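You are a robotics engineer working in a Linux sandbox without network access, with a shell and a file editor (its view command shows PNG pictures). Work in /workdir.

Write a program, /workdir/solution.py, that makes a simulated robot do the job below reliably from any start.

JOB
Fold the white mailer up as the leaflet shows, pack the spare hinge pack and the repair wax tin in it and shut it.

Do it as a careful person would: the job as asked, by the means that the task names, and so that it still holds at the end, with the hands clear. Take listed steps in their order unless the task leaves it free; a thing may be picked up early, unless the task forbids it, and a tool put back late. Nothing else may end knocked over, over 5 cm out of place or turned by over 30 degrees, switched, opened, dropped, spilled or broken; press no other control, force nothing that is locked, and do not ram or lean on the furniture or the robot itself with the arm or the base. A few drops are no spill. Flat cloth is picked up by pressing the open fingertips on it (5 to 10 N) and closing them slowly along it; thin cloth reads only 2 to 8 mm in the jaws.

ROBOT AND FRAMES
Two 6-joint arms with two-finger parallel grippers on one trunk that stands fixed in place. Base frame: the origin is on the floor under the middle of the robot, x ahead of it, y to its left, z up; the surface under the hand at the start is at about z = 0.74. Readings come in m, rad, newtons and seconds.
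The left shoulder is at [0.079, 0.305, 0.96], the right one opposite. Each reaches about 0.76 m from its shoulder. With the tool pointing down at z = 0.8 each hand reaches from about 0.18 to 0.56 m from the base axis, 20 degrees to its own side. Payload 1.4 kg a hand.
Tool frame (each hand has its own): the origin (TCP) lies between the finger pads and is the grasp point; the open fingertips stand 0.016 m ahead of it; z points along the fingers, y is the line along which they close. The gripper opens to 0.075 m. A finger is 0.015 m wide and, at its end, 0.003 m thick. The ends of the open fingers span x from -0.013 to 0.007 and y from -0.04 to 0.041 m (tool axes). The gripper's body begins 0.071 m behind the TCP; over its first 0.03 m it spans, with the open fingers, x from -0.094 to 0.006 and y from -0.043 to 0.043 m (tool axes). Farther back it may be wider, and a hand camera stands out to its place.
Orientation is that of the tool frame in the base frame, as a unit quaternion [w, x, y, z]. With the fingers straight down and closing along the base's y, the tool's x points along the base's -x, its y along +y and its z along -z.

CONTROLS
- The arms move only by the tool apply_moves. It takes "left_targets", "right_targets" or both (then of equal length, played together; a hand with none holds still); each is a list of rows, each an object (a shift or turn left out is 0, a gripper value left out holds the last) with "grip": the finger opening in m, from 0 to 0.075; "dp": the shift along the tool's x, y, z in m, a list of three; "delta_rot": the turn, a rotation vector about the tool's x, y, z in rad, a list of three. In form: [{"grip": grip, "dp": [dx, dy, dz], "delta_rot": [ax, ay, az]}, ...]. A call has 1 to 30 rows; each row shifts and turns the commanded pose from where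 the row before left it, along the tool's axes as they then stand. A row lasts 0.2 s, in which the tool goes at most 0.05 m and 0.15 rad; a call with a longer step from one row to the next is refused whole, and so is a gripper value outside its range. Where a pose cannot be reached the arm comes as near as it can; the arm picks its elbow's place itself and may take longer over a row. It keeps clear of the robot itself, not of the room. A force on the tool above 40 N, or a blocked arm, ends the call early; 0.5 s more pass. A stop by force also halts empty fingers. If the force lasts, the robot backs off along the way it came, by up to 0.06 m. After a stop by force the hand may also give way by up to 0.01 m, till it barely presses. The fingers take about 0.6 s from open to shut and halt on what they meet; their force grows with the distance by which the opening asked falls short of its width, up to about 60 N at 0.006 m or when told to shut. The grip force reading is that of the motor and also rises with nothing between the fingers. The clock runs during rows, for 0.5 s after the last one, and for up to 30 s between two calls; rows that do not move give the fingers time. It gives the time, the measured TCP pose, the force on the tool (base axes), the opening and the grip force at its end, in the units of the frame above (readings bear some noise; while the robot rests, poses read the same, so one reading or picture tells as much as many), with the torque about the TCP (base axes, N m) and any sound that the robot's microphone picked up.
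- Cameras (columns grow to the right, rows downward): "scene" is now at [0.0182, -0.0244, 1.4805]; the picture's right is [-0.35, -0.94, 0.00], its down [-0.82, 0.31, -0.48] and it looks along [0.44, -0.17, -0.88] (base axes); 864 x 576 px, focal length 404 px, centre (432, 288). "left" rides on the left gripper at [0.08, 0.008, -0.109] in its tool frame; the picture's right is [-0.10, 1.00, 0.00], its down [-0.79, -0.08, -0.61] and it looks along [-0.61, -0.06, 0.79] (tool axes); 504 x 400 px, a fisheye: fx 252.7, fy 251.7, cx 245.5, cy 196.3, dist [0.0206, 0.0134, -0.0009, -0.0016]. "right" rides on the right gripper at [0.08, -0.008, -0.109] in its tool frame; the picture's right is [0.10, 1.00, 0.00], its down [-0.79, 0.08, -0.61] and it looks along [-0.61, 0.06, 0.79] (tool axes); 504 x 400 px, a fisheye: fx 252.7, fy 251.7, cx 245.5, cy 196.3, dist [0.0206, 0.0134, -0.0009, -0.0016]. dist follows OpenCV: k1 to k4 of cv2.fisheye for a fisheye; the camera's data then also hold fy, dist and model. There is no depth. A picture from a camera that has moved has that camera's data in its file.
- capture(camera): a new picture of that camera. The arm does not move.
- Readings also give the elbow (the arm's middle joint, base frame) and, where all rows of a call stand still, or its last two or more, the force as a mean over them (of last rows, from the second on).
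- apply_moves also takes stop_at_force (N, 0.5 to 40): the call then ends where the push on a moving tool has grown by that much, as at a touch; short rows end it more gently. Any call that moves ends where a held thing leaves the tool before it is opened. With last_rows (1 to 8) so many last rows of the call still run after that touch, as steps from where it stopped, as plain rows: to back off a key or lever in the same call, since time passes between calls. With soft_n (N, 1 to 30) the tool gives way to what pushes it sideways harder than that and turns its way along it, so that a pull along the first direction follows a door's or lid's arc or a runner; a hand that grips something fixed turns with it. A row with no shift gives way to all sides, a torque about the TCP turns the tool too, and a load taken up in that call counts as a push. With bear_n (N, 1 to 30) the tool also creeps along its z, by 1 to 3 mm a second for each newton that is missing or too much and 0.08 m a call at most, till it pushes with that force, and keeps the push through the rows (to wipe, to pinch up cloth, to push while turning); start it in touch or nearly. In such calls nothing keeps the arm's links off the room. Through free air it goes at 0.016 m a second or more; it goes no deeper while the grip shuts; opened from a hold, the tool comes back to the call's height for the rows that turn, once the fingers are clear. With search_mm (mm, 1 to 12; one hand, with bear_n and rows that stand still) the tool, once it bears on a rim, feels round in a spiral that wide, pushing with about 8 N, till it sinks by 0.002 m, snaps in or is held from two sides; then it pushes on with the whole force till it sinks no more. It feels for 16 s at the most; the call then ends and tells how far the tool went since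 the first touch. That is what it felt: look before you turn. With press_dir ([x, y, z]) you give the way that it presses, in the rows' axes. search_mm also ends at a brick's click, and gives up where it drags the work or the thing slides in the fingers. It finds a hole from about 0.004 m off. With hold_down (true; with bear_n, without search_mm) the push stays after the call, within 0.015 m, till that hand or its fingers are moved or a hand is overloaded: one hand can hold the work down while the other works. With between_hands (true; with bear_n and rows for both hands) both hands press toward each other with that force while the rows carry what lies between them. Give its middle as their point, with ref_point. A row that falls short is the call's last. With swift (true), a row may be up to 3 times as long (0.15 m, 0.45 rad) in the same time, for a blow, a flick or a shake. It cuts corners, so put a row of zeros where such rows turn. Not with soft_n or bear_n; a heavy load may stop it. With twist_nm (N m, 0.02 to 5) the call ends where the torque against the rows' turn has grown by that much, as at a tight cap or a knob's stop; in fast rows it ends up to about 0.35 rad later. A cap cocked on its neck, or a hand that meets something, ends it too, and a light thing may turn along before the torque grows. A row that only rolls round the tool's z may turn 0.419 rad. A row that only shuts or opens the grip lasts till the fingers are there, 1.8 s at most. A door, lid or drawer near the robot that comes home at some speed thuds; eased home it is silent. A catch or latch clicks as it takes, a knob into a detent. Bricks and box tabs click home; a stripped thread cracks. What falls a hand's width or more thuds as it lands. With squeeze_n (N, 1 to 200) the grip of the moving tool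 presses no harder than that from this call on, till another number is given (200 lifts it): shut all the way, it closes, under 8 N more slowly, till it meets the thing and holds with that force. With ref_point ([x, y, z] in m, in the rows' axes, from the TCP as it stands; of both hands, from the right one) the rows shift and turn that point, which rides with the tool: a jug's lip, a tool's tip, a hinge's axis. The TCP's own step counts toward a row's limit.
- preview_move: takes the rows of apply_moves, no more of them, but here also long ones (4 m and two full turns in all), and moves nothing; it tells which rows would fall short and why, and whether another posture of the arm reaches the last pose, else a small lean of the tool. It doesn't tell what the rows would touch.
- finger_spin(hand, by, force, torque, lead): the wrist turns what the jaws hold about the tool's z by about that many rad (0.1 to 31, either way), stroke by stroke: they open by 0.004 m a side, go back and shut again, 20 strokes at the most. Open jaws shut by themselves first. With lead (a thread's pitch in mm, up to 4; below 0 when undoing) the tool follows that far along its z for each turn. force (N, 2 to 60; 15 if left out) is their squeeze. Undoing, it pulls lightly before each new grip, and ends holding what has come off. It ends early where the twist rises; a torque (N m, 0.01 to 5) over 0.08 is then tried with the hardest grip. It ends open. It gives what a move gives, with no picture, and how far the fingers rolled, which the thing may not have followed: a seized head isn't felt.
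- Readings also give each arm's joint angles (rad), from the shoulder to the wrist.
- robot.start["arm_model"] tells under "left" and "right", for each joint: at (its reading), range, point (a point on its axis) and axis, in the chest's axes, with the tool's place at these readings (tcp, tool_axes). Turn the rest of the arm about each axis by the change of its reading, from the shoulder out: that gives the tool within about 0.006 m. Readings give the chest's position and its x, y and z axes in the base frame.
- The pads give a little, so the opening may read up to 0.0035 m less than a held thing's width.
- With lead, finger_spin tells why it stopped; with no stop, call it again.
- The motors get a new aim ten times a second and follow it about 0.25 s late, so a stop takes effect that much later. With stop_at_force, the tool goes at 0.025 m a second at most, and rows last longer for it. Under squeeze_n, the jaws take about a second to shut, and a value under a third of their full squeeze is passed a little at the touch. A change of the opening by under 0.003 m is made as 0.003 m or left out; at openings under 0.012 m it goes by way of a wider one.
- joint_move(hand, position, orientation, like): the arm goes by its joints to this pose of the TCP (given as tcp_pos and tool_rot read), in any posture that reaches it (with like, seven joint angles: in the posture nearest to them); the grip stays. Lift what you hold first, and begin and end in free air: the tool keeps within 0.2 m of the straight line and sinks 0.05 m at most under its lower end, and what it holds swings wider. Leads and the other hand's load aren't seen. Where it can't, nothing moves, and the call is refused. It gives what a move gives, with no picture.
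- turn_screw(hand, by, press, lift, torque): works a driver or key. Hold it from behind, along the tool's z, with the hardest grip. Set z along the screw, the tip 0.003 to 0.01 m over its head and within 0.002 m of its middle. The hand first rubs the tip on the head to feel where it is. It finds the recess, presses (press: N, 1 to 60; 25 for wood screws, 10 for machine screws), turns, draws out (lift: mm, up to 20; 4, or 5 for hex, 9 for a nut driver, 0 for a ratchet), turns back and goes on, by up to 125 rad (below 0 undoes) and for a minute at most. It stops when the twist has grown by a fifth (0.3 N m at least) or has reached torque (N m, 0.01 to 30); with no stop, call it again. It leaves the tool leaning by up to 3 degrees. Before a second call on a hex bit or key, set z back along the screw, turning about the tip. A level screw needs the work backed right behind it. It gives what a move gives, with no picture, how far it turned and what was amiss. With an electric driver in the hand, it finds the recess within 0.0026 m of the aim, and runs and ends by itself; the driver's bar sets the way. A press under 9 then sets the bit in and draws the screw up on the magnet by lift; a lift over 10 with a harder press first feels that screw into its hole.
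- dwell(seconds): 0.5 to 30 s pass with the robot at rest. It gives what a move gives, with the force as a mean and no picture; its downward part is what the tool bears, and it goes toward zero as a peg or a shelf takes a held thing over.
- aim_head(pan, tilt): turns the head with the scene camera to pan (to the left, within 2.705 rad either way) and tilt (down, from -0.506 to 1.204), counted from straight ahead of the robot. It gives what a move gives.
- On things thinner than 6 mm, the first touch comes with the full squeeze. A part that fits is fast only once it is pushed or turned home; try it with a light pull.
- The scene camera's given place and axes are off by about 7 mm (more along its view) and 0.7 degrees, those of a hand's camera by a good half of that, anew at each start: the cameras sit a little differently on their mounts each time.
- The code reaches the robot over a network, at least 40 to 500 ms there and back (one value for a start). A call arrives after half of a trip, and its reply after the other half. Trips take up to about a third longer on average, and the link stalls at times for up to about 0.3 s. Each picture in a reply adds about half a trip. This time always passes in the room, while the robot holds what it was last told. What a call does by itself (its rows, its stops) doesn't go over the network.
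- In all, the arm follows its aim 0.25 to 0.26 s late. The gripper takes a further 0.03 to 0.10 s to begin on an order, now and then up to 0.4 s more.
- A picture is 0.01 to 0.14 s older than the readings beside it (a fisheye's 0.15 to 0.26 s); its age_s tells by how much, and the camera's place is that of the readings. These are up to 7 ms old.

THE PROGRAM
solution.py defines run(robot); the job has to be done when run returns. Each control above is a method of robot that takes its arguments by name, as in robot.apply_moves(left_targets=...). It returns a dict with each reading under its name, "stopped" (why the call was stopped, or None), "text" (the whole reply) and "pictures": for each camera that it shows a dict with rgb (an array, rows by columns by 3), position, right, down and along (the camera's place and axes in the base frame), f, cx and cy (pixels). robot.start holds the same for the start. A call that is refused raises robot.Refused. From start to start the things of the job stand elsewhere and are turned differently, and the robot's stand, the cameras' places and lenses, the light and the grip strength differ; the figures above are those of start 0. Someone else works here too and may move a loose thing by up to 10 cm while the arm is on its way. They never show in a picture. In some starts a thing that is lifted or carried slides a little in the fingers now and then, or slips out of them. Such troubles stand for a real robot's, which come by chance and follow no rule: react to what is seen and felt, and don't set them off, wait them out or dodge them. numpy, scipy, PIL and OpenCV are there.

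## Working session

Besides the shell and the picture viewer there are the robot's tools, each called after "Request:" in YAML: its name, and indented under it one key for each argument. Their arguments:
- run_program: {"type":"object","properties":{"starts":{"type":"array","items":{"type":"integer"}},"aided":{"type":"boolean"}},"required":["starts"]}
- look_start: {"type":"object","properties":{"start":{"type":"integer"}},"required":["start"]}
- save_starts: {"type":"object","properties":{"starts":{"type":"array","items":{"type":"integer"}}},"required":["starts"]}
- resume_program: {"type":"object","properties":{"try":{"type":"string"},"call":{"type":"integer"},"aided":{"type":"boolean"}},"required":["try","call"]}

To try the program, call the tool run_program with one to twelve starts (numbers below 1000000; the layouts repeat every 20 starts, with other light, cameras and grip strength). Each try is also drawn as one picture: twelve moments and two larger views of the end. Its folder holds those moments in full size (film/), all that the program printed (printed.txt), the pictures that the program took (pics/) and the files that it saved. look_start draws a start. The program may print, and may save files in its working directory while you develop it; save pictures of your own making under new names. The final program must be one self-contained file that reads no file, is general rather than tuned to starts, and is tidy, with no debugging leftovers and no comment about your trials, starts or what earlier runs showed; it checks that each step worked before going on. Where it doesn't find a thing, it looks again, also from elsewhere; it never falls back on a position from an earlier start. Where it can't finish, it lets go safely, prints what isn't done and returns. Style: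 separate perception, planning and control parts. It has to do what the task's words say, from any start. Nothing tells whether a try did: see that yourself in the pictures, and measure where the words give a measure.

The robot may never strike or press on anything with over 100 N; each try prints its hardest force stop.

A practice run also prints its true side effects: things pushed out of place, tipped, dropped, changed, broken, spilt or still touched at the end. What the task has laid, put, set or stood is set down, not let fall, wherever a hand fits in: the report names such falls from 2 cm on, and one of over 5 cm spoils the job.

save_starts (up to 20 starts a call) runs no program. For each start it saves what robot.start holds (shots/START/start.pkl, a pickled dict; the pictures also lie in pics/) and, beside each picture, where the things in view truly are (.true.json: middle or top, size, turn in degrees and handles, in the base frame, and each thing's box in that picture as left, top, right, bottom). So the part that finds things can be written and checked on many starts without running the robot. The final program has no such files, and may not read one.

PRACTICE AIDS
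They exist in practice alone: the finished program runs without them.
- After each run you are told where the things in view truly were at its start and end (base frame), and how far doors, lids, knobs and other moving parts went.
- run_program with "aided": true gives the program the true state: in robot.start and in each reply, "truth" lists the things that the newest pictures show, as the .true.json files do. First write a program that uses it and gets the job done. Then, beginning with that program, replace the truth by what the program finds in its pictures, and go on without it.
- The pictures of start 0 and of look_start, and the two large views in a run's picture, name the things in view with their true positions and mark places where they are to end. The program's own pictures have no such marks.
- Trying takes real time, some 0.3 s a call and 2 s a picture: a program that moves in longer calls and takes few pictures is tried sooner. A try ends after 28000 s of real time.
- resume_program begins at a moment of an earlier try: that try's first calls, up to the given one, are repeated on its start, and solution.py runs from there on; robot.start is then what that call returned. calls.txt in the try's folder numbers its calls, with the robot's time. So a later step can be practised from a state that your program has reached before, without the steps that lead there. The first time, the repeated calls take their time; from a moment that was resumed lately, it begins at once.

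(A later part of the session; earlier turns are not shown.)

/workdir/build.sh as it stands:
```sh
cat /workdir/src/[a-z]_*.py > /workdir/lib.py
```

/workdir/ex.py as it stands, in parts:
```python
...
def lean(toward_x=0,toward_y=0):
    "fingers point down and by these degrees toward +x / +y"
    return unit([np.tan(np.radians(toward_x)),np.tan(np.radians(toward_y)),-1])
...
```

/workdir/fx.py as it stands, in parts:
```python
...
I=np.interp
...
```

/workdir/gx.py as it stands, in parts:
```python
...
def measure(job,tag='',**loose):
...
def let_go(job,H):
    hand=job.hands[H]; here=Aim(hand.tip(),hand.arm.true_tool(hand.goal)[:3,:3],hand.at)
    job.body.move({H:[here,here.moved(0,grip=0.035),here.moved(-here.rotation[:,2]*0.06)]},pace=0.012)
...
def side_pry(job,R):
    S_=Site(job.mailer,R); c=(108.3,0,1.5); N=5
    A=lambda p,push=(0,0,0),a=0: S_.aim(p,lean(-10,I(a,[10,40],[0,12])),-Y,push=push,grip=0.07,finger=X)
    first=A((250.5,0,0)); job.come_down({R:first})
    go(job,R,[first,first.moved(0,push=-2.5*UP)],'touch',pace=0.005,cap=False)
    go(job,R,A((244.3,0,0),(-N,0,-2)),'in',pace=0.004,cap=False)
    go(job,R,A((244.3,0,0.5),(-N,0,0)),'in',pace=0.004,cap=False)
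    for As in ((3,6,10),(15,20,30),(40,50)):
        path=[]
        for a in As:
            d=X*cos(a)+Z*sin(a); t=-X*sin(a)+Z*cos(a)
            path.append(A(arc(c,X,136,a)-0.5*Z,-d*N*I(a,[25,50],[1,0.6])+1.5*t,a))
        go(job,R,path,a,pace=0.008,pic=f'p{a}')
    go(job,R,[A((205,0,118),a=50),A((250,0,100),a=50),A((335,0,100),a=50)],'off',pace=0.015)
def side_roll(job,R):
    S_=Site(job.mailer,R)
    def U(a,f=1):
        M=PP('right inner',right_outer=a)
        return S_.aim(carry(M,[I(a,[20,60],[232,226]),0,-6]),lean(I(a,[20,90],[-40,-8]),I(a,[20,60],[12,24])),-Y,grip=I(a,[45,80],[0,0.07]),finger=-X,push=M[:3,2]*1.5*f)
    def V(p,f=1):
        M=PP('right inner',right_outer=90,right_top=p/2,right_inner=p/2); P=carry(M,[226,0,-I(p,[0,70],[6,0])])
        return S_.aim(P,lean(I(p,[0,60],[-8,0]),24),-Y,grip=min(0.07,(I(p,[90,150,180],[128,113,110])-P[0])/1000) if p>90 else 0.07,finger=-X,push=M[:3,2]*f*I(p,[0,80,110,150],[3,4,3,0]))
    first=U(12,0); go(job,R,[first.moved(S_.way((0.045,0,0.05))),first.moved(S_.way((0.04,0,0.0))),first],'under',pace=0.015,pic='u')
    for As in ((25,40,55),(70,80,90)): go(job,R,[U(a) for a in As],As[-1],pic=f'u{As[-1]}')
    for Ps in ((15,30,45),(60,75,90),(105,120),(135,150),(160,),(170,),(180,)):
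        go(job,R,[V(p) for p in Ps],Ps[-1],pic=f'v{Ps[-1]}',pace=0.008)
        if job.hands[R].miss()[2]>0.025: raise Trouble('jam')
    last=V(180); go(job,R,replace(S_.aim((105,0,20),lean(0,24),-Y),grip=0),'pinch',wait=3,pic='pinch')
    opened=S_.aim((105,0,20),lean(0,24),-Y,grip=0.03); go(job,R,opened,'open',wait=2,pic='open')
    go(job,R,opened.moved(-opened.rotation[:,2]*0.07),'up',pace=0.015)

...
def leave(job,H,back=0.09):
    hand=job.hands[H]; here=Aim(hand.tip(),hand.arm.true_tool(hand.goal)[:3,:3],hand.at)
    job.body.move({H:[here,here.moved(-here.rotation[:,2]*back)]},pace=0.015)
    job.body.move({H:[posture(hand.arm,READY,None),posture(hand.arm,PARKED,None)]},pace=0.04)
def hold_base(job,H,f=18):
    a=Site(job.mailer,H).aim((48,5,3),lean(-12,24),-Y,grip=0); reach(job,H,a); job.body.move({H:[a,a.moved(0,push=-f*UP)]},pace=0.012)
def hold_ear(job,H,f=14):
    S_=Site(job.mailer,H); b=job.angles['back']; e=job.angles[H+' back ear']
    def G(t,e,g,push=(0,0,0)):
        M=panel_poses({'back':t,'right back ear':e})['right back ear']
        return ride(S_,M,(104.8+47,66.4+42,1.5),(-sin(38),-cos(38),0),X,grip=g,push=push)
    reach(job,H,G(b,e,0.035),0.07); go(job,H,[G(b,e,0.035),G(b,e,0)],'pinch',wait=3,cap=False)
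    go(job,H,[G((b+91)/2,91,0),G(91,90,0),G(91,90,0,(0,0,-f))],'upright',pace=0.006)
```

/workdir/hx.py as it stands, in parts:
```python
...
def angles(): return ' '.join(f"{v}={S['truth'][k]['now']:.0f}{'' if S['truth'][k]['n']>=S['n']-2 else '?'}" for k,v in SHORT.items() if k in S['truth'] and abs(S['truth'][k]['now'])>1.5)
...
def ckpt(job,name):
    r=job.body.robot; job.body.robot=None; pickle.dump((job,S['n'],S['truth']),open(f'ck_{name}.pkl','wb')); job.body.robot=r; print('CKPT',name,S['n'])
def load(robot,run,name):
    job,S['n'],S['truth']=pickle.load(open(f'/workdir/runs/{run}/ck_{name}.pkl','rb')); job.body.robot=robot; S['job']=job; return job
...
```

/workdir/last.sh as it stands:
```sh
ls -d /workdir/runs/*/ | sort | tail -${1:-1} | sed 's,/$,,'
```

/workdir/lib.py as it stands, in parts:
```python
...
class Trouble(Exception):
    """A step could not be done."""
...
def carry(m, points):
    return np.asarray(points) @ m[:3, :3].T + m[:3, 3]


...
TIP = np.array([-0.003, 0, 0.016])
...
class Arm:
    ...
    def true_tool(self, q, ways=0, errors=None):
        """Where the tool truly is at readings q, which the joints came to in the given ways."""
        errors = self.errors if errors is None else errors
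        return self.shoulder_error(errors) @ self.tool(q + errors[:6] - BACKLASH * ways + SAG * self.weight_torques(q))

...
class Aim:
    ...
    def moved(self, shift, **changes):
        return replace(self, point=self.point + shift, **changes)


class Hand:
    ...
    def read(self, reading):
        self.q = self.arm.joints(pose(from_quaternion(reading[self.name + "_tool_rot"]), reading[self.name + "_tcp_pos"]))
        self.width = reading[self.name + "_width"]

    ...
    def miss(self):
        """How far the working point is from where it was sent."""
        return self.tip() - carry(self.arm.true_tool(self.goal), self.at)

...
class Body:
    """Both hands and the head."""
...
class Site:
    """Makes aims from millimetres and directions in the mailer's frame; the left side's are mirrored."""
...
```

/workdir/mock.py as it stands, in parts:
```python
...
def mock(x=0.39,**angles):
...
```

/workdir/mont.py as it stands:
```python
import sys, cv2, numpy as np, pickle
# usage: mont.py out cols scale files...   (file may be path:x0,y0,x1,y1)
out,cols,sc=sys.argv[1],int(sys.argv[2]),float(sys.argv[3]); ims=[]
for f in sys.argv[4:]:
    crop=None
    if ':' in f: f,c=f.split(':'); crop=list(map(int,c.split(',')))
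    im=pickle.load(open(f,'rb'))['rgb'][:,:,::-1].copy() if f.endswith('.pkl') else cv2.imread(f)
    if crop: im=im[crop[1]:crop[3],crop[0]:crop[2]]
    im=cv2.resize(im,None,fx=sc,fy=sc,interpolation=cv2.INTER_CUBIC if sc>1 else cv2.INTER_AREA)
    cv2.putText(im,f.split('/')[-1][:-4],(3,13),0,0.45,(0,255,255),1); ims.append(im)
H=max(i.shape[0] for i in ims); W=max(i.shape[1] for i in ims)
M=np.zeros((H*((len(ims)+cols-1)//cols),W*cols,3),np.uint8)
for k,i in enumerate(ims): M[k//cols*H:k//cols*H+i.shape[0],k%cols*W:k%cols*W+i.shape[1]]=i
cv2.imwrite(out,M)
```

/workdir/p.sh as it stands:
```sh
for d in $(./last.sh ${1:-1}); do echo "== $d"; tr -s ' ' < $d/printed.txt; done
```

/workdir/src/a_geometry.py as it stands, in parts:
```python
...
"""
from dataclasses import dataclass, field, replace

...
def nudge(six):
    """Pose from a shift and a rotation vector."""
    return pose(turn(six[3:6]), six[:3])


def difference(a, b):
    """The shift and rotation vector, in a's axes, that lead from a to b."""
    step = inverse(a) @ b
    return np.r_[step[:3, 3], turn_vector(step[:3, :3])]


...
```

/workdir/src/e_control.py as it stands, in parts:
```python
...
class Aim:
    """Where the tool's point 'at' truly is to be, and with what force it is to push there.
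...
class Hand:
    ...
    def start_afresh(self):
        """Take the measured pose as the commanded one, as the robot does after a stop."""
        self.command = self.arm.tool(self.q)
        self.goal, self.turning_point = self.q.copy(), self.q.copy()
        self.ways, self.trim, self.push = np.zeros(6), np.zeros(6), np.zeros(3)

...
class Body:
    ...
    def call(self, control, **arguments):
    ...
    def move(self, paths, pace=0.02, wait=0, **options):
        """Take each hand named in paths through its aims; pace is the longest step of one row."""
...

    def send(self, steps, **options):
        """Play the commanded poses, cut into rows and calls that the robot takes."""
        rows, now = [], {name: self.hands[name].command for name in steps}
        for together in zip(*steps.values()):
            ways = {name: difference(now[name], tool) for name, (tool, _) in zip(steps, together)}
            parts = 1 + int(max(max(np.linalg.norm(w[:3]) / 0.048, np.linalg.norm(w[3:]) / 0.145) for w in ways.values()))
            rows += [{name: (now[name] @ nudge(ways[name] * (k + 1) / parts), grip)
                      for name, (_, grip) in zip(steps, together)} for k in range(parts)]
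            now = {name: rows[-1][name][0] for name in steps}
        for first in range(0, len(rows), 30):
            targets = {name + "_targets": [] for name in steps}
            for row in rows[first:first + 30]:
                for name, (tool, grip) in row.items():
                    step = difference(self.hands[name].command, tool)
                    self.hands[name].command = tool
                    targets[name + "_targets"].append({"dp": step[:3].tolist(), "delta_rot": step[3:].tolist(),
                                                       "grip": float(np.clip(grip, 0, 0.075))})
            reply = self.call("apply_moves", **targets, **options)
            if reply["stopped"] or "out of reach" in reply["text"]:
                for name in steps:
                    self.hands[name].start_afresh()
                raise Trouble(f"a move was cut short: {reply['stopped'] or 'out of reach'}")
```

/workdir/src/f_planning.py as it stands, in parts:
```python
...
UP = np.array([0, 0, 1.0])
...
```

```bash
cd /workdir && sh p.sh
```

```text
== /workdir/runs/048_start11
291 pinch F[0.0,-0.7,5.8] L[-98,36,56]m[0,-1,-1]w2.1 | 
293 upright F[1.4,0.6,9.5] L[-108,13,40]m[-3,-6,-3]w2.1 | F=89 B=91 lfe=96 lbe=89 rfe=96 rbe=92 @385,-5,742,-90
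297 touch F[-1.4,2.0,8.1] R[250,0,0]m[-1,0,0]w70.3 | 
298 in F[5.9,-3.9,3.1] R[240,1,1]m[-4,1,1]w71.0 | 
299 in F[6.2,-4.4,1.8] R[240,1,1]m[-4,1,0]w71.0 | 
301 10 F[4.1,-0.3,-3.0] R[236,-4,23]m[-6,-4,-2]w70.8 | F=89? B=92 lfe=96 lbe=90 rfe=96 rbe=92 ro=6 rt=5 ri=4 @384,-3,742,-91
303 30 F[2.9,3.6,-2.2] R[223,-7,64]m[-3,-7,-5]w70.3 | F=89? B=92 lfe=96 lbe=91 rfe=96 rbe=92 ro=16 rt=10 ri=9 @383,-2,744,-92 tilt1
305 50 F[8.4,0.3,-4.4] R[212,-6,97]m[16,-6,-8]w70.1 | F=89? B=92? lfe=96 lbe=91 lo=6 rfe=96 rbe=92 ro=19 rt=10 ri=9 rw=2 @383,-2,752,-92 tilt6
307 off F[-0.2,-4.0,-0.4] R[336,0,99]m[1,0,-1]w70.6 | F=89 B=92 lfe=96 lbe=91 rfe=96 rbe=92 ro=19 @382,0,741,-91
CKPT pried 307
309 under F[2.2,3.5,-2.5] R[233,-1,16]m[2,-1,-4] | F=89 B=92 lfe=96 lbe=91 rfe=96? rbe=92? ro=4 @382,0,741,-91
311 55 F[0.9,4.4,-0.5] R[177,2,98]m[-5,2,4]w19.5 | F=89 B=92 lfe=96 lbe=91 rfe=96? rbe=92 ro=4 @382,0,741,-91
313 90 F[2.2,-3.5,-1.3] R[109,-1,122]m[-7,-1,3]w70.3 | F=89? B=92 lfe=96 lbe=91 rfe=96 rbe=92 ro=4 @382,0,741,-91
315 45 F[3.5,-3.3,-1.2] R[67,-7,104]m[-8,-7,-4]w70.3 | F=89? B=92 lfe=96 lbe=91 rfe=96 rbe=92 ro=4 @382,0,741,-91
317 90 F[-0.7,1.0,2.2] R[68,-13,60]m[10,-13,-13]w70.3 | F=89? B=92 lfe=96 lbe=91 rfe=96 rbe=92 ro=4 @382,0,741,-91
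319 120 F[0.1,1.0,3.0] R[76,-11,39]m[14,-11,-9]w58.4 | F=89? B=92 lfe=96 lbe=91 rfe=96 rbe=92 ro=4 @382,0,741,-91
321 150 F[-0.5,-0.8,2.6] R[78,-2,28]m[0,-2,-1]w35.7 | F=89? B=92? lfe=96 lbe=91 rfe=96 rbe=92 ro=4 @382,0,741,-91
323 160 F[-0.8,0.2,2.8] R[84,-2,24]m[-1,-1,-1]w27.7 | F=89? B=92? lfe=96 lbe=91 rfe=96 rbe=92 ro=4 @382,0,741,-91
325 170 F[-0.6,-1.0,1.8] R[91,-2,21]m[-1,-2,-1]w18.7 | F=89? B=92? lfe=96 lbe=91 rfe=95 rbe=92 ro=4 @382,0,741,-91
327 180 F[-1.1,-0.3,3.1] R[96,-1,21]m[-4,-1,0]w9.5 | F=89? B=92? lfe=96 lbe=91 rfe=91 rbe=92 ro=4 @382,0,741,-91
329 pinch F[-2.1,-0.8,6.4] R[100,-1,21]m[-5,-1,1]w2.3 | F=89? B=92? lfe=96 lbe=91 rfe=90 rbe=90 ro=4 @382,0,741,-91
331 open F[-0.9,-0.1,1.5] R[104,-3,18]m[-1,-3,-2]w30.2 | F=89? B=92 lfe=96 lbe=91 rfe=90 rbe=90 ro=4 @382,0,741,-91
333 up F[1.3,0.4,-2.2] R[106,-29,83]m[1,-1,-1]w30.2 | F=89? B=92 lfe=96 lbe=91 rfe=90 rbe=90 ro=4 @382,0,741,-91
339 end | F=89? B=92? lfe=96? lbe=91? rfe=90 rbe=90? ro=4 @381,0,741,-92
CKPT side1 339
 
```

```bash
cd /workdir && python - <<'E'
s=open('/workdir/gx.py').read()
a=s.index('def side_roll'); b=s.index('READY=')
s=s[:a]+'''def side_aim(job,R,a,p,f=1,grip=0.07):
    M=PP('right inner',right_outer=a,right_top=p/2,right_inner=p/2); P=carry(M,[I(a,[20,60],[232,226]),0,-I(p,[0,70],[6,0])])
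    if p>90: grip=min(0.07,(I(p,[90,150,180],[128,113,110])-P[0])/1000)
    return Site(job.mailer,R).aim(P,lean(I(a+p,[20,90,150],[-40,-8,0]),I(a,[20,60],[12,24])),-Y,grip=grip,finger=-X,push=M[:3,2]*f*(I(p,[0,80,110,150],[3,4,3,0]) if p else 1.5))
def side_raise(job,R):
    S_=Site(job.mailer,R); U=lambda a,p=0,f=1: side_aim(job,R,a,p,f,0)
    first=U(12,0,0); go(job,R,[first.moved(S_.way((0.045,0,0.05))),first.moved(S_.way((0.04,0,0.0))),first],'under',pace=0.015,pic='u')
    for As in ((25,40,55),(70,80,90)): go(job,R,[U(a) for a in As],As[-1],pic=f'u{As[-1]}')
    for Ps in ((15,30,45),(60,70)): go(job,R,[U(90,p) for p in Ps],Ps[-1],pic=f'w{Ps[-1]}')
    go(job,R,[U(80,45,0),U(60,30,0),U(35,15,0)],'back',pace=0.015)
def side_roll(job,R):
    S_=Site(job.mailer,R); V=lambda a,p,f=1: side_aim(job,R,a,p,f)
    go(job,R,[V(35,15,0),V(55,30,0.3),V(75,45,0.5),V(90,60)],'again',pace=0.012)
    for Ps in ((75,90),(105,120),(135,150),(160,),(170,),(180,)):
        go(job,R,[V(90,p) for p in Ps],Ps[-1],pic=f'v{Ps[-1]}',pace=0.008)
        if job.hands[R].miss()[2]>0.025: raise Trouble('jam')
    go(job,R,replace(S_.aim((105,0,20),lean(0,24),-Y),grip=0),'pinch',wait=3,pic='pinch')
    opened=S_.aim((105,0,20),lean(0,24),-Y,grip=0.03); go(job,R,opened,'open',wait=2,pic='open')
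    go(job,R,opened.moved(-opened.rotation[:,2]*0.07),'up',pace=0.015)

'''+s[b:]
open('/workdir/gx.py','w').write(s)
E
cat > solution.py <<'E'
import sys; sys.path.insert(0,'/workdir')
from gx import *
@guard
def run(robot):
    job=load(robot,'047_start11','pried'); job.angles.update({'right front ear':96,'left front ear':96})
    side_raise(job,'right'); leave(job,'left'); hold_ear(job,'left'); ckpt(job,'raised')
    side_roll(job,'right'); leave(job,'right',0.02); let_go(job,'left'); leave(job,'left',0.01); st(job,'end',name='end'); ckpt(job,'side1')
E
```

```text
(no output)
```

Request:
resume_program:
  try: "047_start11"
  call: 305
  aided: true

```text
start 11: the program ran to its end; ended at 652 s after 33 calls; force stops 0; side effects: spares box left back ear is still touched; spares box right side is still touched; spares box right inner is still touched; spares box right dust is still touched; picture: runs/049_start11/film.png
truly, at the start (base frame, m): white mailer middle [0.395, 0.06, 0.741], turned -97.0 degrees; spare hinge pack middle [0.352, 0.373, 0.75], turned -128.0 degrees; white mailer inside top [0.399, 0.06, 0.743], turned -97.0 degrees; repair wax tin middle [0.491, -0.223, 0.749], turned -63.0 degrees; white mailer left front ear middle [0.315, 0.207, 0.741], turned to -0.0 degrees (shut 90.0, open 0.0); white mailer front wall middle [0.297, 0.073, 0.741], turned to 0.0 degrees (shut 90.0, open 0.0); white mailer left outer wall middle [0.413, 0.2, 0.741], turned to 0.0 degrees (shut 90.0, open 0.0); white mailer left wall top middle [0.418, 0.236, 0.741], turned to 0.0 degrees (shut 90.0, open 0.0); white mailer left inner wall middle [0.422, 0.271, 0.741], turned to 0.0 degrees (shut 90.0, open 0.0); white mailer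 left back ear middle [0.509, 0.181, 0.741], turned to 0.0 degrees (shut 90.0, open 0.0); white mailer right front ear middle [0.28, -0.061, 0.741], turned to -0.0 degrees (shut 90.0, open 0.0); white mailer back wall middle [0.493, 0.048, 0.741], turned to -0.0 degrees (shut 90.0, open 0.0); white mailer right outer wall middle [0.376, -0.079, 0.741], turned to 0.0 degrees (shut 90.0, open 0.0); white mailer right inner wall middle [0.367, -0.15, 0.741], turned to 0.0 degrees (shut 90.0, open 0.0); white mailer right wall top middle [0.372, -0.115, 0.741], turned to 0.0 degrees (shut 90.0, open 0.0); white mailer right back ear middle [0.474, -0.086, 0.741], turned to 0.0 degrees (shut 90.0, open 0.0)
truly, at the end (base frame, m): white mailer middle [0.383, 0.006, 0.741], turned -93.0 degrees; spare hinge pack middle [0.416, 0.424, 0.75], turned -124.0 degrees; white mailer inside top [0.387, 0.006, 0.743], turned -93.0 degrees; repair wax tin middle [0.403, -0.443, 0.749], turned -94.0 degrees; white mailer right inner wall middle [0.378, -0.091, 0.78], turned to 128.4 degrees (shut 90.0, open 0.0); white mailer right outer wall middle [0.377, -0.102, 0.774], turned to 90.4 degrees (shut 90.0, open 0.0); white mailer right wall top middle [0.377, -0.1, 0.809], turned to 38.9 degrees (shut 90.0, open 0.0); white mailer left back ear middle [0.424, 0.107, 0.772], turned to 93.8 degrees (shut 90.0, open 0.0); white mailer right front ear middle [0.34, -0.097, 0.773], turned to 90.1 degrees (shut 90.0, open 0.0); white mailer left front ear middle [0.351, 0.109, 0.773], turned to 96.2 degrees (shut 90.0, open 0.0); white mailer left outer wall middle [0.39, 0.147, 0.742], turned to 0.0 degrees (shut 90.0, open 0.0); white mailer left wall top middle [0.392, 0.182, 0.742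], turned to -0.4 degrees (shut 90.0, open 0.0); white mailer left lid wing middle [0.454, 0.124, 0.873], turned to 0.8 degrees (shut 90.0, open 0.0); white mailer right lid wing middle [0.443, -0.119, 0.873], turned to -2.4 degrees (shut 90.0, open 0.0); white mailer back wall middle [0.448, 0.003, 0.774], turned to 91.4 degrees (shut 90.0, open 0.0); white mailer left inner wall middle [0.393, 0.218, 0.742], turned to 0.3 degrees (shut 90.0, open 0.0)
truly, parts that move: white mailer left front ear turns from 90 (shut) to 0 (open) degrees: -0 at the start, -0 to 96.4 on the way, 96.2 at the end; white mailer front wall turns from 90 (shut) to 0 (open) degrees: 0 at the start, 0 to 88.9 on the way, 88.8 at the end; white mailer left outer wall turns from 90 (shut) to 0 (open) degrees: 0 at the start, 0 to 0.1 on the way, 0 at the end; white mailer left wall top turns from 90 (shut) to 0 (open) degrees: 0 at the start, -0.4 to 0 on the way, -0.4 at the end; white mailer left inner wall turns from 90 (shut) to 0 (open) degrees: 0 at the start, 0 to 0.3 on the way, 0.3 at the end; white mailer left back ear turns from 90 (shut) to 0 (open) degrees: 0 at the start, 0 to 94.4 on the way, 93.8 at the end; white mailer right front ear turns from 90 (shut) to 0 (open) degrees: -0 at the start, -0 to 95.9 on the way, 90.1 at the end; white mailer back wall turns from 90 (shut) to 0 (open) degrees: -0 at the start, -0 to 92 on the way, 91.4 at the end
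```

```bash
cd /workdir && sh p.sh
```

```text
== /workdir/runs/049_start11
307 under F[2.6,2.6,-1.7] R[234,-5,16]m[3,-5,-4] | F=89 B=70 lfe=96 lbe=94 rfe=96 rbe=92 ro=13 @387,-6,741,-91
309 55 F[1.9,4.9,1.3] R[180,2,96]m[-2,2,2] | F=89 B=70 lfe=96 lbe=94? rfe=96 rbe=92 ro=48 rt=10 ri=9 @387,-6,741,-91
311 90 F[3.6,-2.7,-0.3] R[112,1,119]m[-4,1,0] | F=89 B=70 lfe=96 lbe=94? rfe=96 rbe=92 ro=85 rt=6 ri=5 @387,-6,741,-91
313 45 F[6.1,-2.0,0.8] R[73,-1,104]m[-2,-1,-4] | F=89 B=70 lfe=96 lbe=94? rfe=96 rbe=96 ro=91 rt=36 ri=13 @387,-6,741,-91
315 70 F[5.0,-2.0,5.6] R[65,-1,85]m[3,-1,-4] | F=89 B=70 lfe=96 lbe=94? rfe=96 rbe=96 ro=91 rt=35 ri=44 @387,-6,741,-91
317 back F[-0.9,-4.0,-0.1] R[205,-1,75]m[2,-1,-3] | F=89 B=70 lfe=96 lbe=94? rfe=96 rbe=92 ro=49 rt=17 ri=20 @387,-6,741,-91
325 pinch F[0.7,-2.2,2.9] L[-99,38,58]m[-1,1,1]w2.1 | 
327 upright F[0.5,0.9,10.1] L[-109,16,42]m[-4,-3,-1]w2.1 | F=89 B=91 lfe=96 lbe=94? rfe=96 rbe=92? ro=49 rt=17 ri=20 @387,-5,742,-90
CKPT raised 327
329 again F[4.7,-4.0,1.0] R[75,-13,89]m[9,-13,-9]w69.7 | F=89 B=92 lfe=96 lbe=94? rfe=96 rbe=92 ro=79 rt=39 ri=41 rw=-3 @382,9,741,-94
331 90 F[3.3,-1.6,10.2] R[69,-14,69]m[11,-14,-4]w69.7 | F=89? B=92 lfe=96 lbe=94? rfe=96 rbe=92 ro=83 rt=43 ri=70 rw=-3 @382,9,741,-94
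333 120 F[-1.8,-0.5,6.3] R[62,-3,48]m[0,-3,0]w58.8 | F=89? B=92 lfe=96 lbe=94? rfe=91 rbe=91 ro=85 rt=36 ri=98 @382,8,741,-94
335 150 F[-1.5,-0.7,4.6] R[66,4,35]m[-11,4,6]w35.9 | F=89 B=92 lfe=96 lbe=94? rfe=90 rbe=90 ro=88 rt=30 ri=118 rw=-2 @383,6,741,-93
337 160 F[-2.4,-1.1,4.9] R[73,5,30]m[-12,5,6]w27.9 | F=89 B=91 lfe=96 lbe=94? rfe=90 rbe=90 ro=89 rt=33 ri=123 rw=-2 @383,6,741,-93
 ! 338 stopped in row 2 (right hand): the held thing left the tool; the commanded pose is now the measured one
TROUBLE 338 a move was cut short: stopped in row 2 (right hand): the held thing left the tool; the commanded pose is now the measured one ['run:7', 'side_roll:70', 'go:23', 'move:613']
 
```

```bash
cd /workdir && python - <<'E'
s=open('/workdir/src/e_control.py').read()
a=s.index('    def send(self, steps, **options):')
s=s[:a]+'''    def rows(self, steps):
        """Cut the way through the commanded poses into rows that the robot takes."""
        rows, now = [], {name: self.hands[name].command for name in steps}
        for together in zip(*steps.values()):
            ways = {name: difference(now[name], tool) for name, (tool, _) in zip(steps, together)}
            parts = 1 + int(max(max(np.linalg.norm(w[:3]) / 0.048, np.linalg.norm(w[3:]) / 0.145) for w in ways.values()))
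            rows += [{name: (now[name] @ nudge(ways[name] * (k + 1) / parts), grip)
                      for name, (_, grip) in zip(steps, together)} for k in range(parts)]
            now = {name: rows[-1][name][0] for name in steps}
        return rows

    def send(self, steps, carrying=False, **options):
        """Play the commanded poses. Card that slides out of the jaws doesn't end the move, unless it is carried."""
        rows = self.rows(steps)
        while rows:
            targets = {name + "_targets": [] for name in steps}
            for row in rows[:30]:
                for name, (tool, grip) in row.items():
                    step = difference(self.hands[name].command, tool)
                    self.hands[name].command = tool
                    targets[name + "_targets"].append({"dp": step[:3].tolist(), "delta_rot": step[3:].tolist(),
                                                       "grip": float(np.clip(grip, 0, 0.075))})
            reply = self.call("apply_moves", **targets, **options)
            slipped = re.search(r"row (\\d+).*left the tool", reply["stopped"] or "")
            if slipped and not carrying:
                for name in steps:
                    self.hands[name].command = self.hands[name].arm.tool(self.hands[name].q)
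                rows = self.rows({name: [row[name] for row in rows[int(slipped[1]) - 1:]] for name in steps})
            elif reply["stopped"] or "out of reach" in reply["text"]:
                for name in steps:
                    self.hands[name].start_afresh()
                raise Trouble(f"a move was cut short: {reply['stopped'] or 'out of reach'}")
            else:
                rows = rows[30:]


'''
open('/workdir/src/e_control.py','w').write(s)
s=open('/workdir/src/a_geometry.py').read()
s=s.replace('from dataclasses import','import re\nfrom dataclasses import')
open('/workdir/src/a_geometry.py','w').write(s)
s=open('/workdir/gx.py').read()
s=s.replace("I(a,[20,60],[12,24])),-Y,grip=grip","I(a,[20,60],[12,32])),-Y,grip=grip").replace("[232,226]),0,","[232,226]),-5,")
s=s.replace("(105,0,20),lean(0,24)","(105,-5,20),lean(0,32)").replace("def hold_ear(job,H,f=14)","def hold_ear(job,H,f=22)")
open('/workdir/gx.py','w').write(s)
E
sh build.sh; tail -c 300 src/e_control.py | cat -A | tail -4; head -3 src/f_planning.py
cat > tmp/t4.py <<'E'
import sys; sys.path.insert(0,'/workdir')
from mock import *
LIM[0]=20
for b in (92,):
    job=mock(0.39,front=88,back=b,right_front_ear=92,left_front_ear=92,right_back_ear=92,left_back_ear=92)
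    hold_base(job,'left')
    IGN.update(('ri','rfe','rbe','lbe')); side_pry(job,'right'); side_raise(job,'right');leave(job,'left'); hold_ear(job,'left'); side_roll(job,'right')
    leave(job,'right',0.02); leave(job,'left')
E
python tmp/t4.py
cat > solution.py <<'E'
import sys; sys.path.insert(0,'/workdir')
from gx import *
@guard
def run(robot):
    job=load(robot,'049_start11','raised'); hand=job.hands['left']
    job.body.move({'left':Aim(carry(hand.arm.true_tool(hand.goal),TIP),hand.arm.true_tool(hand.goal)[:3,:3],push=-22*UP)})
    side_roll(job,'right'); leave(job,'right',0.02); let_go(job,'left'); leave(job,'left',0.01); st(job,'end',name='end'); ckpt(job,'side1')
E
```

```text
            else:$
                rows = rows[30:]$
$
$
# ------------------------------------------------------------------ planning

WORK_PLACE = on_bench(0.355, 0, -np.pi / 2)
   hold_base:86 reach:80 | l:T=9(q5@6/7) l:L=14(body@6/7) l:lw=14(body@6/7) l:lfe=16(f68@6/7)
   hold_base:86 | l:L=10(q5@0/6) l:T=6(q5@0/6) l:lw=11(body@0/6) l:lfe=11(body@0/6)
   side_pry:45 come_down:806 | r:rw=15(f68@9/10)
   side_pry:45 come_down:807 | r:rw=18(f68@0/3)
   side_pry:54 | r:rw=13(f68@3/4)
   side_pry:54 | r:rw=-1(f68@5/7)
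   side_pry:54 | r:rw=0(f68@0/6)
   side_pry:55 | r:rw=17(f68@0/12)
   leave:83 | l:L=10(q5@0/11) l:T=6(q5@0/11) l:lw=11(body@0/11) l:lfe=11(body@0/11)
   side_roll:74 | rplate=31
   leave:83 | rplate=22
   leave:84 | rplate=31
   leave:83 | lplate=29
   leave:84 | lplate=34
```

Request:
resume_program:
  try: "049_start11"
  call: 327
  aided: true

```text
start 11: the program ran to its end; ended at 652 s after 11 calls; force stops 0; side effects: spares box left back ear is still touched; spares box right side is still touched; spares box right roll is still touched; spares box right inner is still touched; picture: runs/050_start11/film.png
truly, at the start (base frame, m): white mailer middle [0.395, 0.06, 0.741], turned -97.0 degrees; spare hinge pack middle [0.352, 0.373, 0.75], turned -128.0 degrees; white mailer inside top [0.399, 0.06, 0.743], turned -97.0 degrees; repair wax tin middle [0.491, -0.223, 0.749], turned -63.0 degrees; white mailer left front ear middle [0.315, 0.207, 0.741], turned to -0.0 degrees (shut 90.0, open 0.0); white mailer front wall middle [0.297, 0.073, 0.741], turned to 0.0 degrees (shut 90.0, open 0.0); white mailer left outer wall middle [0.413, 0.2, 0.741], turned to 0.0 degrees (shut 90.0, open 0.0); white mailer left wall top middle [0.418, 0.236, 0.741], turned to 0.0 degrees (shut 90.0, open 0.0); white mailer left inner wall middle [0.422, 0.271, 0.741], turned to 0.0 degrees (shut 90.0, open 0.0); white mailer left back ear middle [0.509, 0.181, 0.741], turned to 0.0 degrees (shut 90.0, open 0.0); white mailer right front ear middle [0.28, -0.061, 0.741], turned to -0.0 degrees (shut 90.0, open 0.0); white mailer back wall middle [0.493, 0.048, 0.741], turned to -0.0 degrees (shut 90.0, open 0.0); white mailer right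 outer wall middle [0.376, -0.079, 0.741], turned to 0.0 degrees (shut 90.0, open 0.0); white mailer right inner wall middle [0.367, -0.15, 0.741], turned to 0.0 degrees (shut 90.0, open 0.0); white mailer right wall top middle [0.372, -0.115, 0.741], turned to 0.0 degrees (shut 90.0, open 0.0); white mailer right back ear middle [0.474, -0.086, 0.741], turned to 0.0 degrees (shut 90.0, open 0.0)
truly, at the end (base frame, m): white mailer middle [0.387, 0.002, 0.741], turned -91.0 degrees; spare hinge pack middle [0.416, 0.424, 0.75], turned -124.0 degrees; white mailer inside top [0.391, 0.002, 0.743], turned -91.0 degrees; repair wax tin middle [0.403, -0.443, 0.749], turned -94.0 degrees; white mailer right inner wall middle [0.386, -0.086, 0.792], turned to 136.7 degrees (shut 90.0, open 0.0); white mailer right wall top middle [0.386, -0.109, 0.81], turned to -3.5 degrees (shut 90.0, open 0.0); white mailer right outer wall middle [0.386, -0.108, 0.774], turned to 87.6 degrees (shut 90.0, open 0.0); white mailer left back ear middle [0.423, 0.106, 0.772], turned to 91.0 degrees (shut 90.0, open 0.0); white mailer right front ear middle [0.349, -0.103, 0.773], turned to 89.4 degrees (shut 90.0, open 0.0); white mailer left front ear middle [0.35, 0.104, 0.773], turned to 96.2 degrees (shut 90.0, open 0.0); white mailer right back ear middle [0.421, -0.104, 0.772], turned to 89.5 degrees (shut 90.0, open 0.0); white mailer left outer wall middle [0.388, 0.143, 0.742], turned to 0.6 degrees (shut 90.0, open 0.0); white mailer left wall top middle [0.388, 0.179, 0.742], turned to -0.4 degrees (shut 90.0, open 0.0); white mailer left lid wing middle [0.464, 0.123, 0.872], turned to 0.8 degrees (shut 90.0, open 0.0); white mailer right lid wing middle [0.46, -0.12, 0.872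], turned to 5.5 degrees (shut 90.0, open 0.0); white mailer front wall middle [0.32, 0.002, 0.774], turned to 88.9 degrees (shut 90.0, open 0.0)
truly, parts that move: white mailer left front ear turns from 90 (shut) to 0 (open) degrees: -0 at the start, -0 to 96.4 on the way, 96.2 at the end; white mailer front wall turns from 90 (shut) to 0 (open) degrees: 0 at the start, 0 to 88.9 on the way, 88.9 at the end; white mailer left outer wall turns from 90 (shut) to 0 (open) degrees: 0 at the start, 0 to 0.7 on the way, 0.6 at the end; white mailer left wall top turns from 90 (shut) to 0 (open) degrees: 0 at the start, -0.4 to 0 on the way, -0.4 at the end; white mailer left inner wall turns from 90 (shut) to 0 (open) degrees: 0 at the start, 0 to 0.3 on the way, 0.3 at the end; white mailer left back ear turns from 90 (shut) to 0 (open) degrees: 0 at the start, 0 to 98.3 on the way, 91 at the end; white mailer right front ear turns from 90 (shut) to 0 (open) degrees: -0 at the start, -0 to 95.9 on the way, 89.4 at the end; white mailer back wall turns from 90 (shut) to 0 (open) degrees: -0 at the start, -0 to 92 on the way, 91.8 at the end
```

```bash
cd /workdir && sh p.sh
```

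```text
== /workdir/runs/050_start11
330 again F[3.6,-3.3,2.8] R[77,-19,86]m[11,-14,-11]w69.9 | F=89? B=91? lfe=96 lbe=92 rfe=96 rbe=92 ro=71 rt=56 ri=40 rw=-2 @382,1,741,-93
332 90 F[2.4,-2.5,9.4] R[70,-18,65]m[12,-13,-8]w69.7 | F=89? B=92 lfe=96 lbe=93 rfe=96 rbe=92 ro=77 rt=59 ri=59 @382,1,741,-93
334 120 F[0.5,-2.8,10.8] R[59,-5,54]m[-3,0,6]w58.4 | F=89 B=92 lfe=96 lbe=92 rfe=94 rbe=92 ro=80 rt=33 ri=91 @382,1,741,-93
336 150 F[2.9,-9.0,20.3] R[71,1,51]m[-6,6,22]w37.6 | F=89 B=92? lfe=96 lbe=92 rfe=89 rbe=90 ro=86 rt=8 ri=124 @384,1,741,-92
338 160 F[5.0,-8.9,23.5] R[75,7,51]m[-10,12,26]w31.7 | F=89 B=92? lfe=96 lbe=91 rfe=89 rbe=90 ro=88 rt=-4 ri=136 rw=5 @387,2,741,-91
TROUBLE 338 jam ['run:7']
 
```

```bash
cd /workdir
python - <<'E'
s=open('/workdir/gx.py').read()
a=s.index('def side_aim'); b=s.index('READY=')
s=s[:a]+'''def side_aim(job,R,a,p,f=1,grip=0.07):
    t=min(0.8*p,I(p,[90,180],[72,90])); M=PP('right inner',right_outer=a,right_top=t,right_inner=p-t); P=carry(M,[I(a,[20,60],[232,226]),-5,-I(p,[0,70],[6,0])])
    if p>=90: grip=min(0.07,(I(p,[90,108,125,180],[124,116,111,110])-P[0])/1000)
    push=M[:3,2]*(I(p,[0,80,110,150],[3,4,3,0]) if p else 1.5)-X*I(p,[40,80,110,130],[0,1.5,1.5,0])
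    return Site(job.mailer,R).aim(P,lean(I(a+p,[20,90,150],[-40,-8,0]),I(a,[20,60],[12,28])),-Y,grip=grip,finger=-X,push=push*f)
def side_roll(job,R):
    S_=Site(job.mailer,R); U=lambda a,f=1: side_aim(job,R,a,0,f,I(a,[45,80],[0,0.07]))
    first=U(12,0); go(job,R,[first.moved(S_.way((0.045,0,0.05))),first.moved(S_.way((0.04,0,0.0))),first],'under',pace=0.015,pic='u')
    for As in ((25,40,55),(70,80,90)): go(job,R,[U(a) for a in As],As[-1],pic=f'u{As[-1]}')
    for Ps in ((15,30,45),(60,75),(90,),(105,120),(135,150),(160,),(170,),(180,)):
        go(job,R,[side_aim(job,R,90,p) for p in Ps],Ps[-1],pic=f'v{Ps[-1]}',pace=0.008)
        if job.hands[R].miss()[2]>0.025: raise Trouble('jam')
    go(job,R,replace(S_.aim((105,-5,20),lean(0,28),-Y),grip=0),'pinch',wait=3,pic='pinch')
    opened=S_.aim((105,-5,20),lean(0,28),-Y,grip=0.03); go(job,R,opened,'open',wait=2,pic='open')
    go(job,R,opened.moved(-opened.rotation[:,2]*0.07),'up',pace=0.015)

'''+s[b:]
s=s.replace("lean(-10,I(a,[10,40],[0,12]))","lean(-10,I(a,[5,35],[5,22]))").replace("(48,5,3),lean(-12,24)","(45,0,3),lean(-10,26)")
open('/workdir/gx.py','w').write(s)
E
cat > solution.py <<'E'
import sys; sys.path.insert(0,'/workdir')
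from gx import *
@guard
def run(robot):
    job=load(robot,'048_start11','side1'); measure(job,back=(70,95))
    hold_base(job,'left'); side_pry(job,'right'); ckpt(job,'pried')
    side_roll(job,'right'); leave(job,'right',0.02); leave(job,'left'); st(job,'end',name='end'); ckpt(job,'side1')
E
```

```text
(no output)
```

Request:
resume_program:
  try: "048_start11"
  call: 339
  aided: true

```text
start 11: the program ran to its end; ended at 728 s after 54 calls; force stops 0; side effects: none; picture: runs/051_start11/film.png
truly, at the start (base frame, m): white mailer middle [0.395, 0.06, 0.741], turned -97.0 degrees; spare hinge pack middle [0.352, 0.373, 0.75], turned -128.0 degrees; white mailer inside top [0.399, 0.06, 0.743], turned -97.0 degrees; repair wax tin middle [0.491, -0.223, 0.749], turned -63.0 degrees; white mailer left front ear middle [0.315, 0.207, 0.741], turned to -0.0 degrees (shut 90.0, open 0.0); white mailer front wall middle [0.297, 0.073, 0.741], turned to 0.0 degrees (shut 90.0, open 0.0); white mailer left outer wall middle [0.413, 0.2, 0.741], turned to 0.0 degrees (shut 90.0, open 0.0); white mailer left wall top middle [0.418, 0.236, 0.741], turned to 0.0 degrees (shut 90.0, open 0.0); white mailer left inner wall middle [0.422, 0.271, 0.741], turned to 0.0 degrees (shut 90.0, open 0.0); white mailer left back ear middle [0.509, 0.181, 0.741], turned to 0.0 degrees (shut 90.0, open 0.0); white mailer right front ear middle [0.28, -0.061, 0.741], turned to -0.0 degrees (shut 90.0, open 0.0); white mailer back wall middle [0.493, 0.048, 0.741], turned to -0.0 degrees (shut 90.0, open 0.0); white mailer right outer wall middle [0.376, -0.079, 0.741], turned to 0.0 degrees (shut 90.0, open 0.0); white mailer right inner wall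 middle [0.367, -0.15, 0.741], turned to 0.0 degrees (shut 90.0, open 0.0); white mailer right wall top middle [0.372, -0.115, 0.741], turned to 0.0 degrees (shut 90.0, open 0.0); white mailer right back ear middle [0.474, -0.086, 0.741], turned to 0.0 degrees (shut 90.0, open 0.0)
truly, at the end (base frame, m): white mailer middle [0.385, -0.002, 0.741], turned -92.0 degrees; spare hinge pack middle [0.416, 0.424, 0.75], turned -124.0 degrees; white mailer inside top [0.389, -0.002, 0.743], turned -92.0 degrees; repair wax tin middle [0.403, -0.443, 0.749], turned -94.0 degrees; white mailer left inner wall middle [0.392, 0.21, 0.742], turned to 0.3 degrees (shut 90.0, open 0.0); white mailer left wall top middle [0.391, 0.174, 0.742], turned to -0.4 degrees (shut 90.0, open 0.0); white mailer right wall top middle [0.382, -0.107, 0.807], turned to 78.8 degrees (shut 90.0, open 0.0); white mailer right front ear middle [0.344, -0.106, 0.774], turned to 89.6 degrees (shut 90.0, open 0.0); white mailer right lid wing middle [0.459, -0.126, 0.872], turned to 1.3 degrees (shut 90.0, open 0.0)
truly, parts that move: white mailer left front ear turns from 90 (shut) to 0 (open) degrees: -0 at the start, -0 to 96.4 on the way, 95.2 at the end; white mailer front wall turns from 90 (shut) to 0 (open) degrees: 0 at the start, 0 to 88.9 on the way, 87.6 at the end; white mailer left outer wall turns from 90 (shut) to 0 (open) degrees: 0 at the start, 0 to 5.9 on the way, 0.4 at the end; white mailer left wall top turns from 90 (shut) to 0 (open) degrees: 0 at the start, -0.4 to 0 on the way, -0.4 at the end; white mailer left inner wall turns from 90 (shut) to 0 (open) degrees: 0 at the start, 0 to 0.3 on the way, 0.3 at the end; white mailer left back ear turns from 90 (shut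) to 0 (open) degrees: 0 at the start, 0 to 98.1 on the way, 90.8 at the end; white mailer right front ear turns from 90 (shut) to 0 (open) degrees: -0 at the start, -0 to 95.9 on the way, 89.6 at the end; white mailer back wall turns from 90 (shut) to 0 (open) degrees: -0 at the start, -0 to 92 on the way, 84.7 at the end
```

```bash
cd /workdir && sh p.sh
```

```text
== /workdir/runs/051_start11
340 M 383,4,-91.9 (true 381,0,-92) ok0.89 F=88 B=85 rfe=92(90) rbe=90 ro=3(4) lfe=96 lbe=100
350 touch F[0.6,-0.9,7.7] R[251,-1,1]m[0,-1,1]w70.1 | 
351 in F[5.8,-4.5,4.6] R[242,0,2]m[-3,0,2]w70.6 | 
352 in F[5.8,-5.5,3.1] R[242,0,2]m[-3,0,1]w70.8 | 
354 10 F[4.9,4.7,-1.3] R[239,0,24]m[-3,0,0]w70.6 | F=89 B=84 lfe=95 lbe=91? rfe=90 rbe=90 ro=10 rt=4 ri=3 @384,-3,741,-92
356 30 F[2.0,4.0,0.2] R[217,1,70]m[-9,1,1]w70.6 | F=89 B=84 lfe=95 lbe=91? rfe=90 rbe=90 ro=24 rt=12 ri=11 @384,-3,741,-92
358 50 F[1.5,-0.1,-2.9] R[186,1,103]m[-10,1,-2]w70.3 | F=89 B=84 lfe=95 lbe=91? rfe=90 rbe=90 ro=46 rt=10 ri=9 @384,-3,741,-92
360 off F[-1.0,-4.7,-0.3] R[335,0,98]m[1,0,-2]w70.3 | F=89 B=84 lfe=95 lbe=91? rfe=90 rbe=90 ro=46 @384,-3,741,-92
CKPT pried 360
362 under F[2.5,3.7,-2.7] R[232,-6,17]m[1,-1,-3] | F=89 B=84 lfe=95 lbe=91? rfe=90 rbe=90 ro=17 @385,-3,741,-92
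364 55 F[1.5,4.1,0.7] R[180,-2,98]m[-2,3,4]w19.7 | F=89 B=84 lfe=95 lbe=91? rfe=90 rbe=90 ro=51 rt=8 ri=8 @385,-3,741,-92
366 90 F[3.7,-3.1,0.0] R[111,-3,122]m[-4,2,3]w70.3 | F=89 B=84 lfe=95 lbe=91? rfe=90 rbe=90 ro=87 rt=7 ri=6 @385,-3,741,-92
368 45 F[4.6,-2.1,0.9] R[72,-5,106]m[-2,0,-1]w70.3 | F=89 B=84 lfe=95 lbe=91? rfe=90 rbe=90 ro=90 rt=39 ri=13 @385,-3,741,-92
370 75 F[1.8,0.4,3.4] R[57,-9,77]m[-1,-4,-6]w70.3 | F=89 B=84 lfe=95 lbe=91? rfe=90 rbe=90 ro=90 rt=74 ri=13 @385,-3,741,-92
372 90 F[1.2,0.2,4.8] R[57,-9,66]m[1,-4,-4]w67.2 | F=89 B=84 lfe=95 lbe=91? rfe=90 rbe=90 ro=90 rt=86 ri=12 @385,-3,741,-92
374 120 F[0.6,-0.6,4.3] R[63,-8,45]m[2,-3,-1]w51.2 | F=89 B=86 lfe=95 lbe=91? rfe=90 rbe=90 ro=90 rt=99 ri=25 @385,-3,741,-92
376 150 F[0.8,-1.7,6.1] R[79,-5,32]m[1,0,4]w33.6 | F=89 B=86 lfe=95 lbe=91? rfe=90 rbe=90 ro=90 rt=99 ri=49 @385,-3,741,-92
378 160 F[0.3,-2.6,8.8] R[87,-3,29]m[2,2,5]w24.6 | F=89 B=86 lfe=95 lbe=91? rfe=90 rbe=90 ro=90 rt=98 ri=61 @385,-3,741,-92
380 170 F[0.4,-3.6,15.8] R[92,-4,29]m[-1,2,8]w21.4 | F=88 B=86 lfe=95 lbe=91? rfe=93 rbe=92 ro=90 rt=89 ri=74 @385,-3,741,-92
382 180 F[1.4,-1.3,7.7] R[98,-4,29]m[-2,1,9]w15.1 | F=88 B=85 lfe=95 lbe=91? rfe=92 rbe=92 ro=90 rt=74 ri=97 @385,-3,741,-92
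384 pinch F[1.9,-3.9,13.3] R[106,-4,29]m[1,1,9]w8.4 | F=88 B=85 lfe=95 lbe=91? rfe=90 rbe=90 ro=90 rt=72 ri=108 @385,-2,741,-92
386 open F[0.0,0.0,2.0] R[108,-6,19]m[3,-1,-1]w29.4 | F=88 B=85 lfe=95 lbe=91? rfe=90 rbe=90 ro=90 rt=78 ri=101 @385,-2,741,-92
388 up F[1.3,-0.2,-3.5] R[107,-39,83]m[2,-1,1]w29.4 | F=88 B=85 lfe=95 lbe=91? rfe=90 rbe=90 ro=90 rt=78 ri=101 @385,-2,741,-92
393 end | F=88? B=85? lfe=95? lbe=91? rfe=90 rbe=90? ro=90? rt=79 ri=101? @385,-2,741,-92
CKPT side1 393
 
```

```bash
cd /workdir && grep -n -i -E "sound|click" -r runs/05*/calls.txt | head; sed -n '378,386p' runs/051_start11/calls.txt | cut -c1-200; r=runs/051_start11; python mont.py tmp/a.png 2 4 $r/open.pkl:400,190,570,350 $r/end.pkl:400,190,570,350
```

```text
378 702.2 s capture
379 703.5 s apply_moves
380 703.8 s capture
381 705.7 s apply_moves
382 706.0 s capture
383 707.7 s apply_moves
384 708.0 s capture
385 711.4 s apply_moves
386 711.6 s capture
```

View /workdir/tmp/a.png

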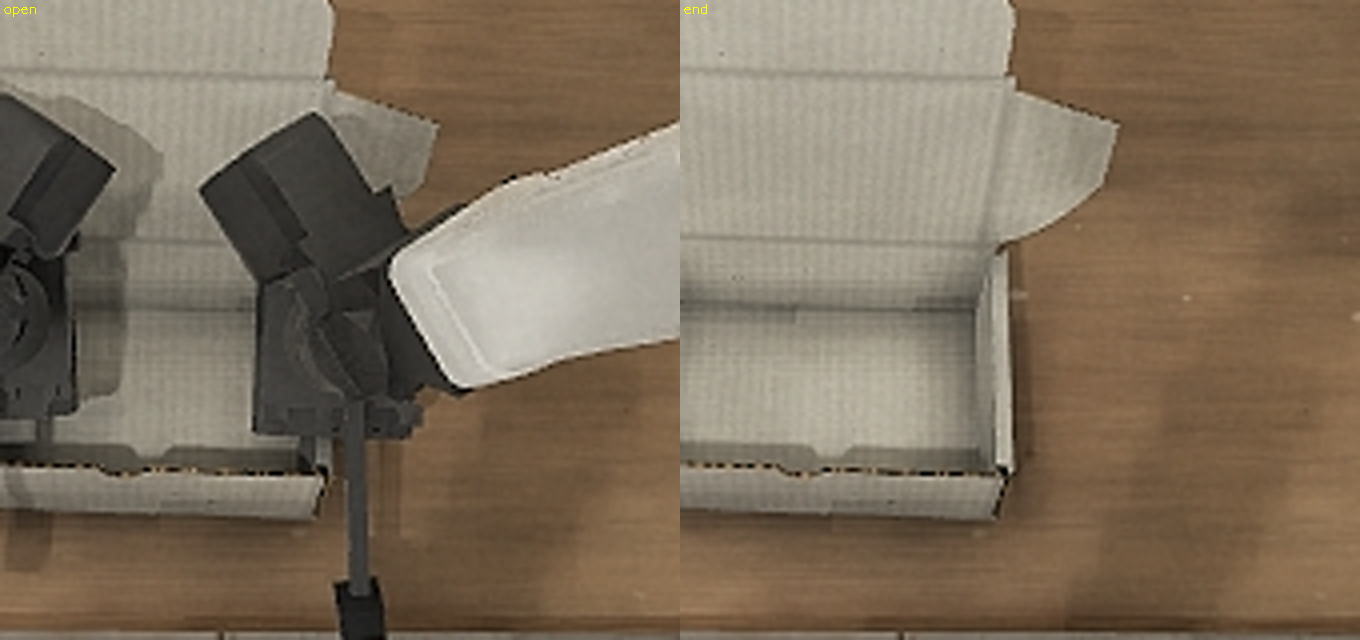

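```bash
cd /workdir
cat > solution.py <<'E'
import sys; sys.path.insert(0,'/workdir')
from gx import *
@guard
def run(robot):
    job=load(robot,'051_start11','side1'); job.angles.update({'right outer':90,'right top':85,'right inner':95}); measure(job,back=(70,95))
    hold_base(job,'right'); side_pry(job,'left'); ckpt(job,'pried')
    print(list(S['last'].keys())); keys=set(S['last'])
    c=Body.call
    def call(self,*a,**k):
        r=c(self,*a,**k)
        if set(r)-keys: print('KEYS',{x:r[x] for x in set(r)-keys if x not in('truth',)})
        if S['n']>428 and 'left_width' in r and S['n']<432: print(r['text'][-700:])
        return r
    Body.call=call
    side_roll(job,'left'); leave(job,'left',0.02); leave(job,'right'); job.angles.update({'left outer':90,'left top':85,'left inner':95}); measure(job); ckpt(job,'sides')
E
```

```text
(no output)
```

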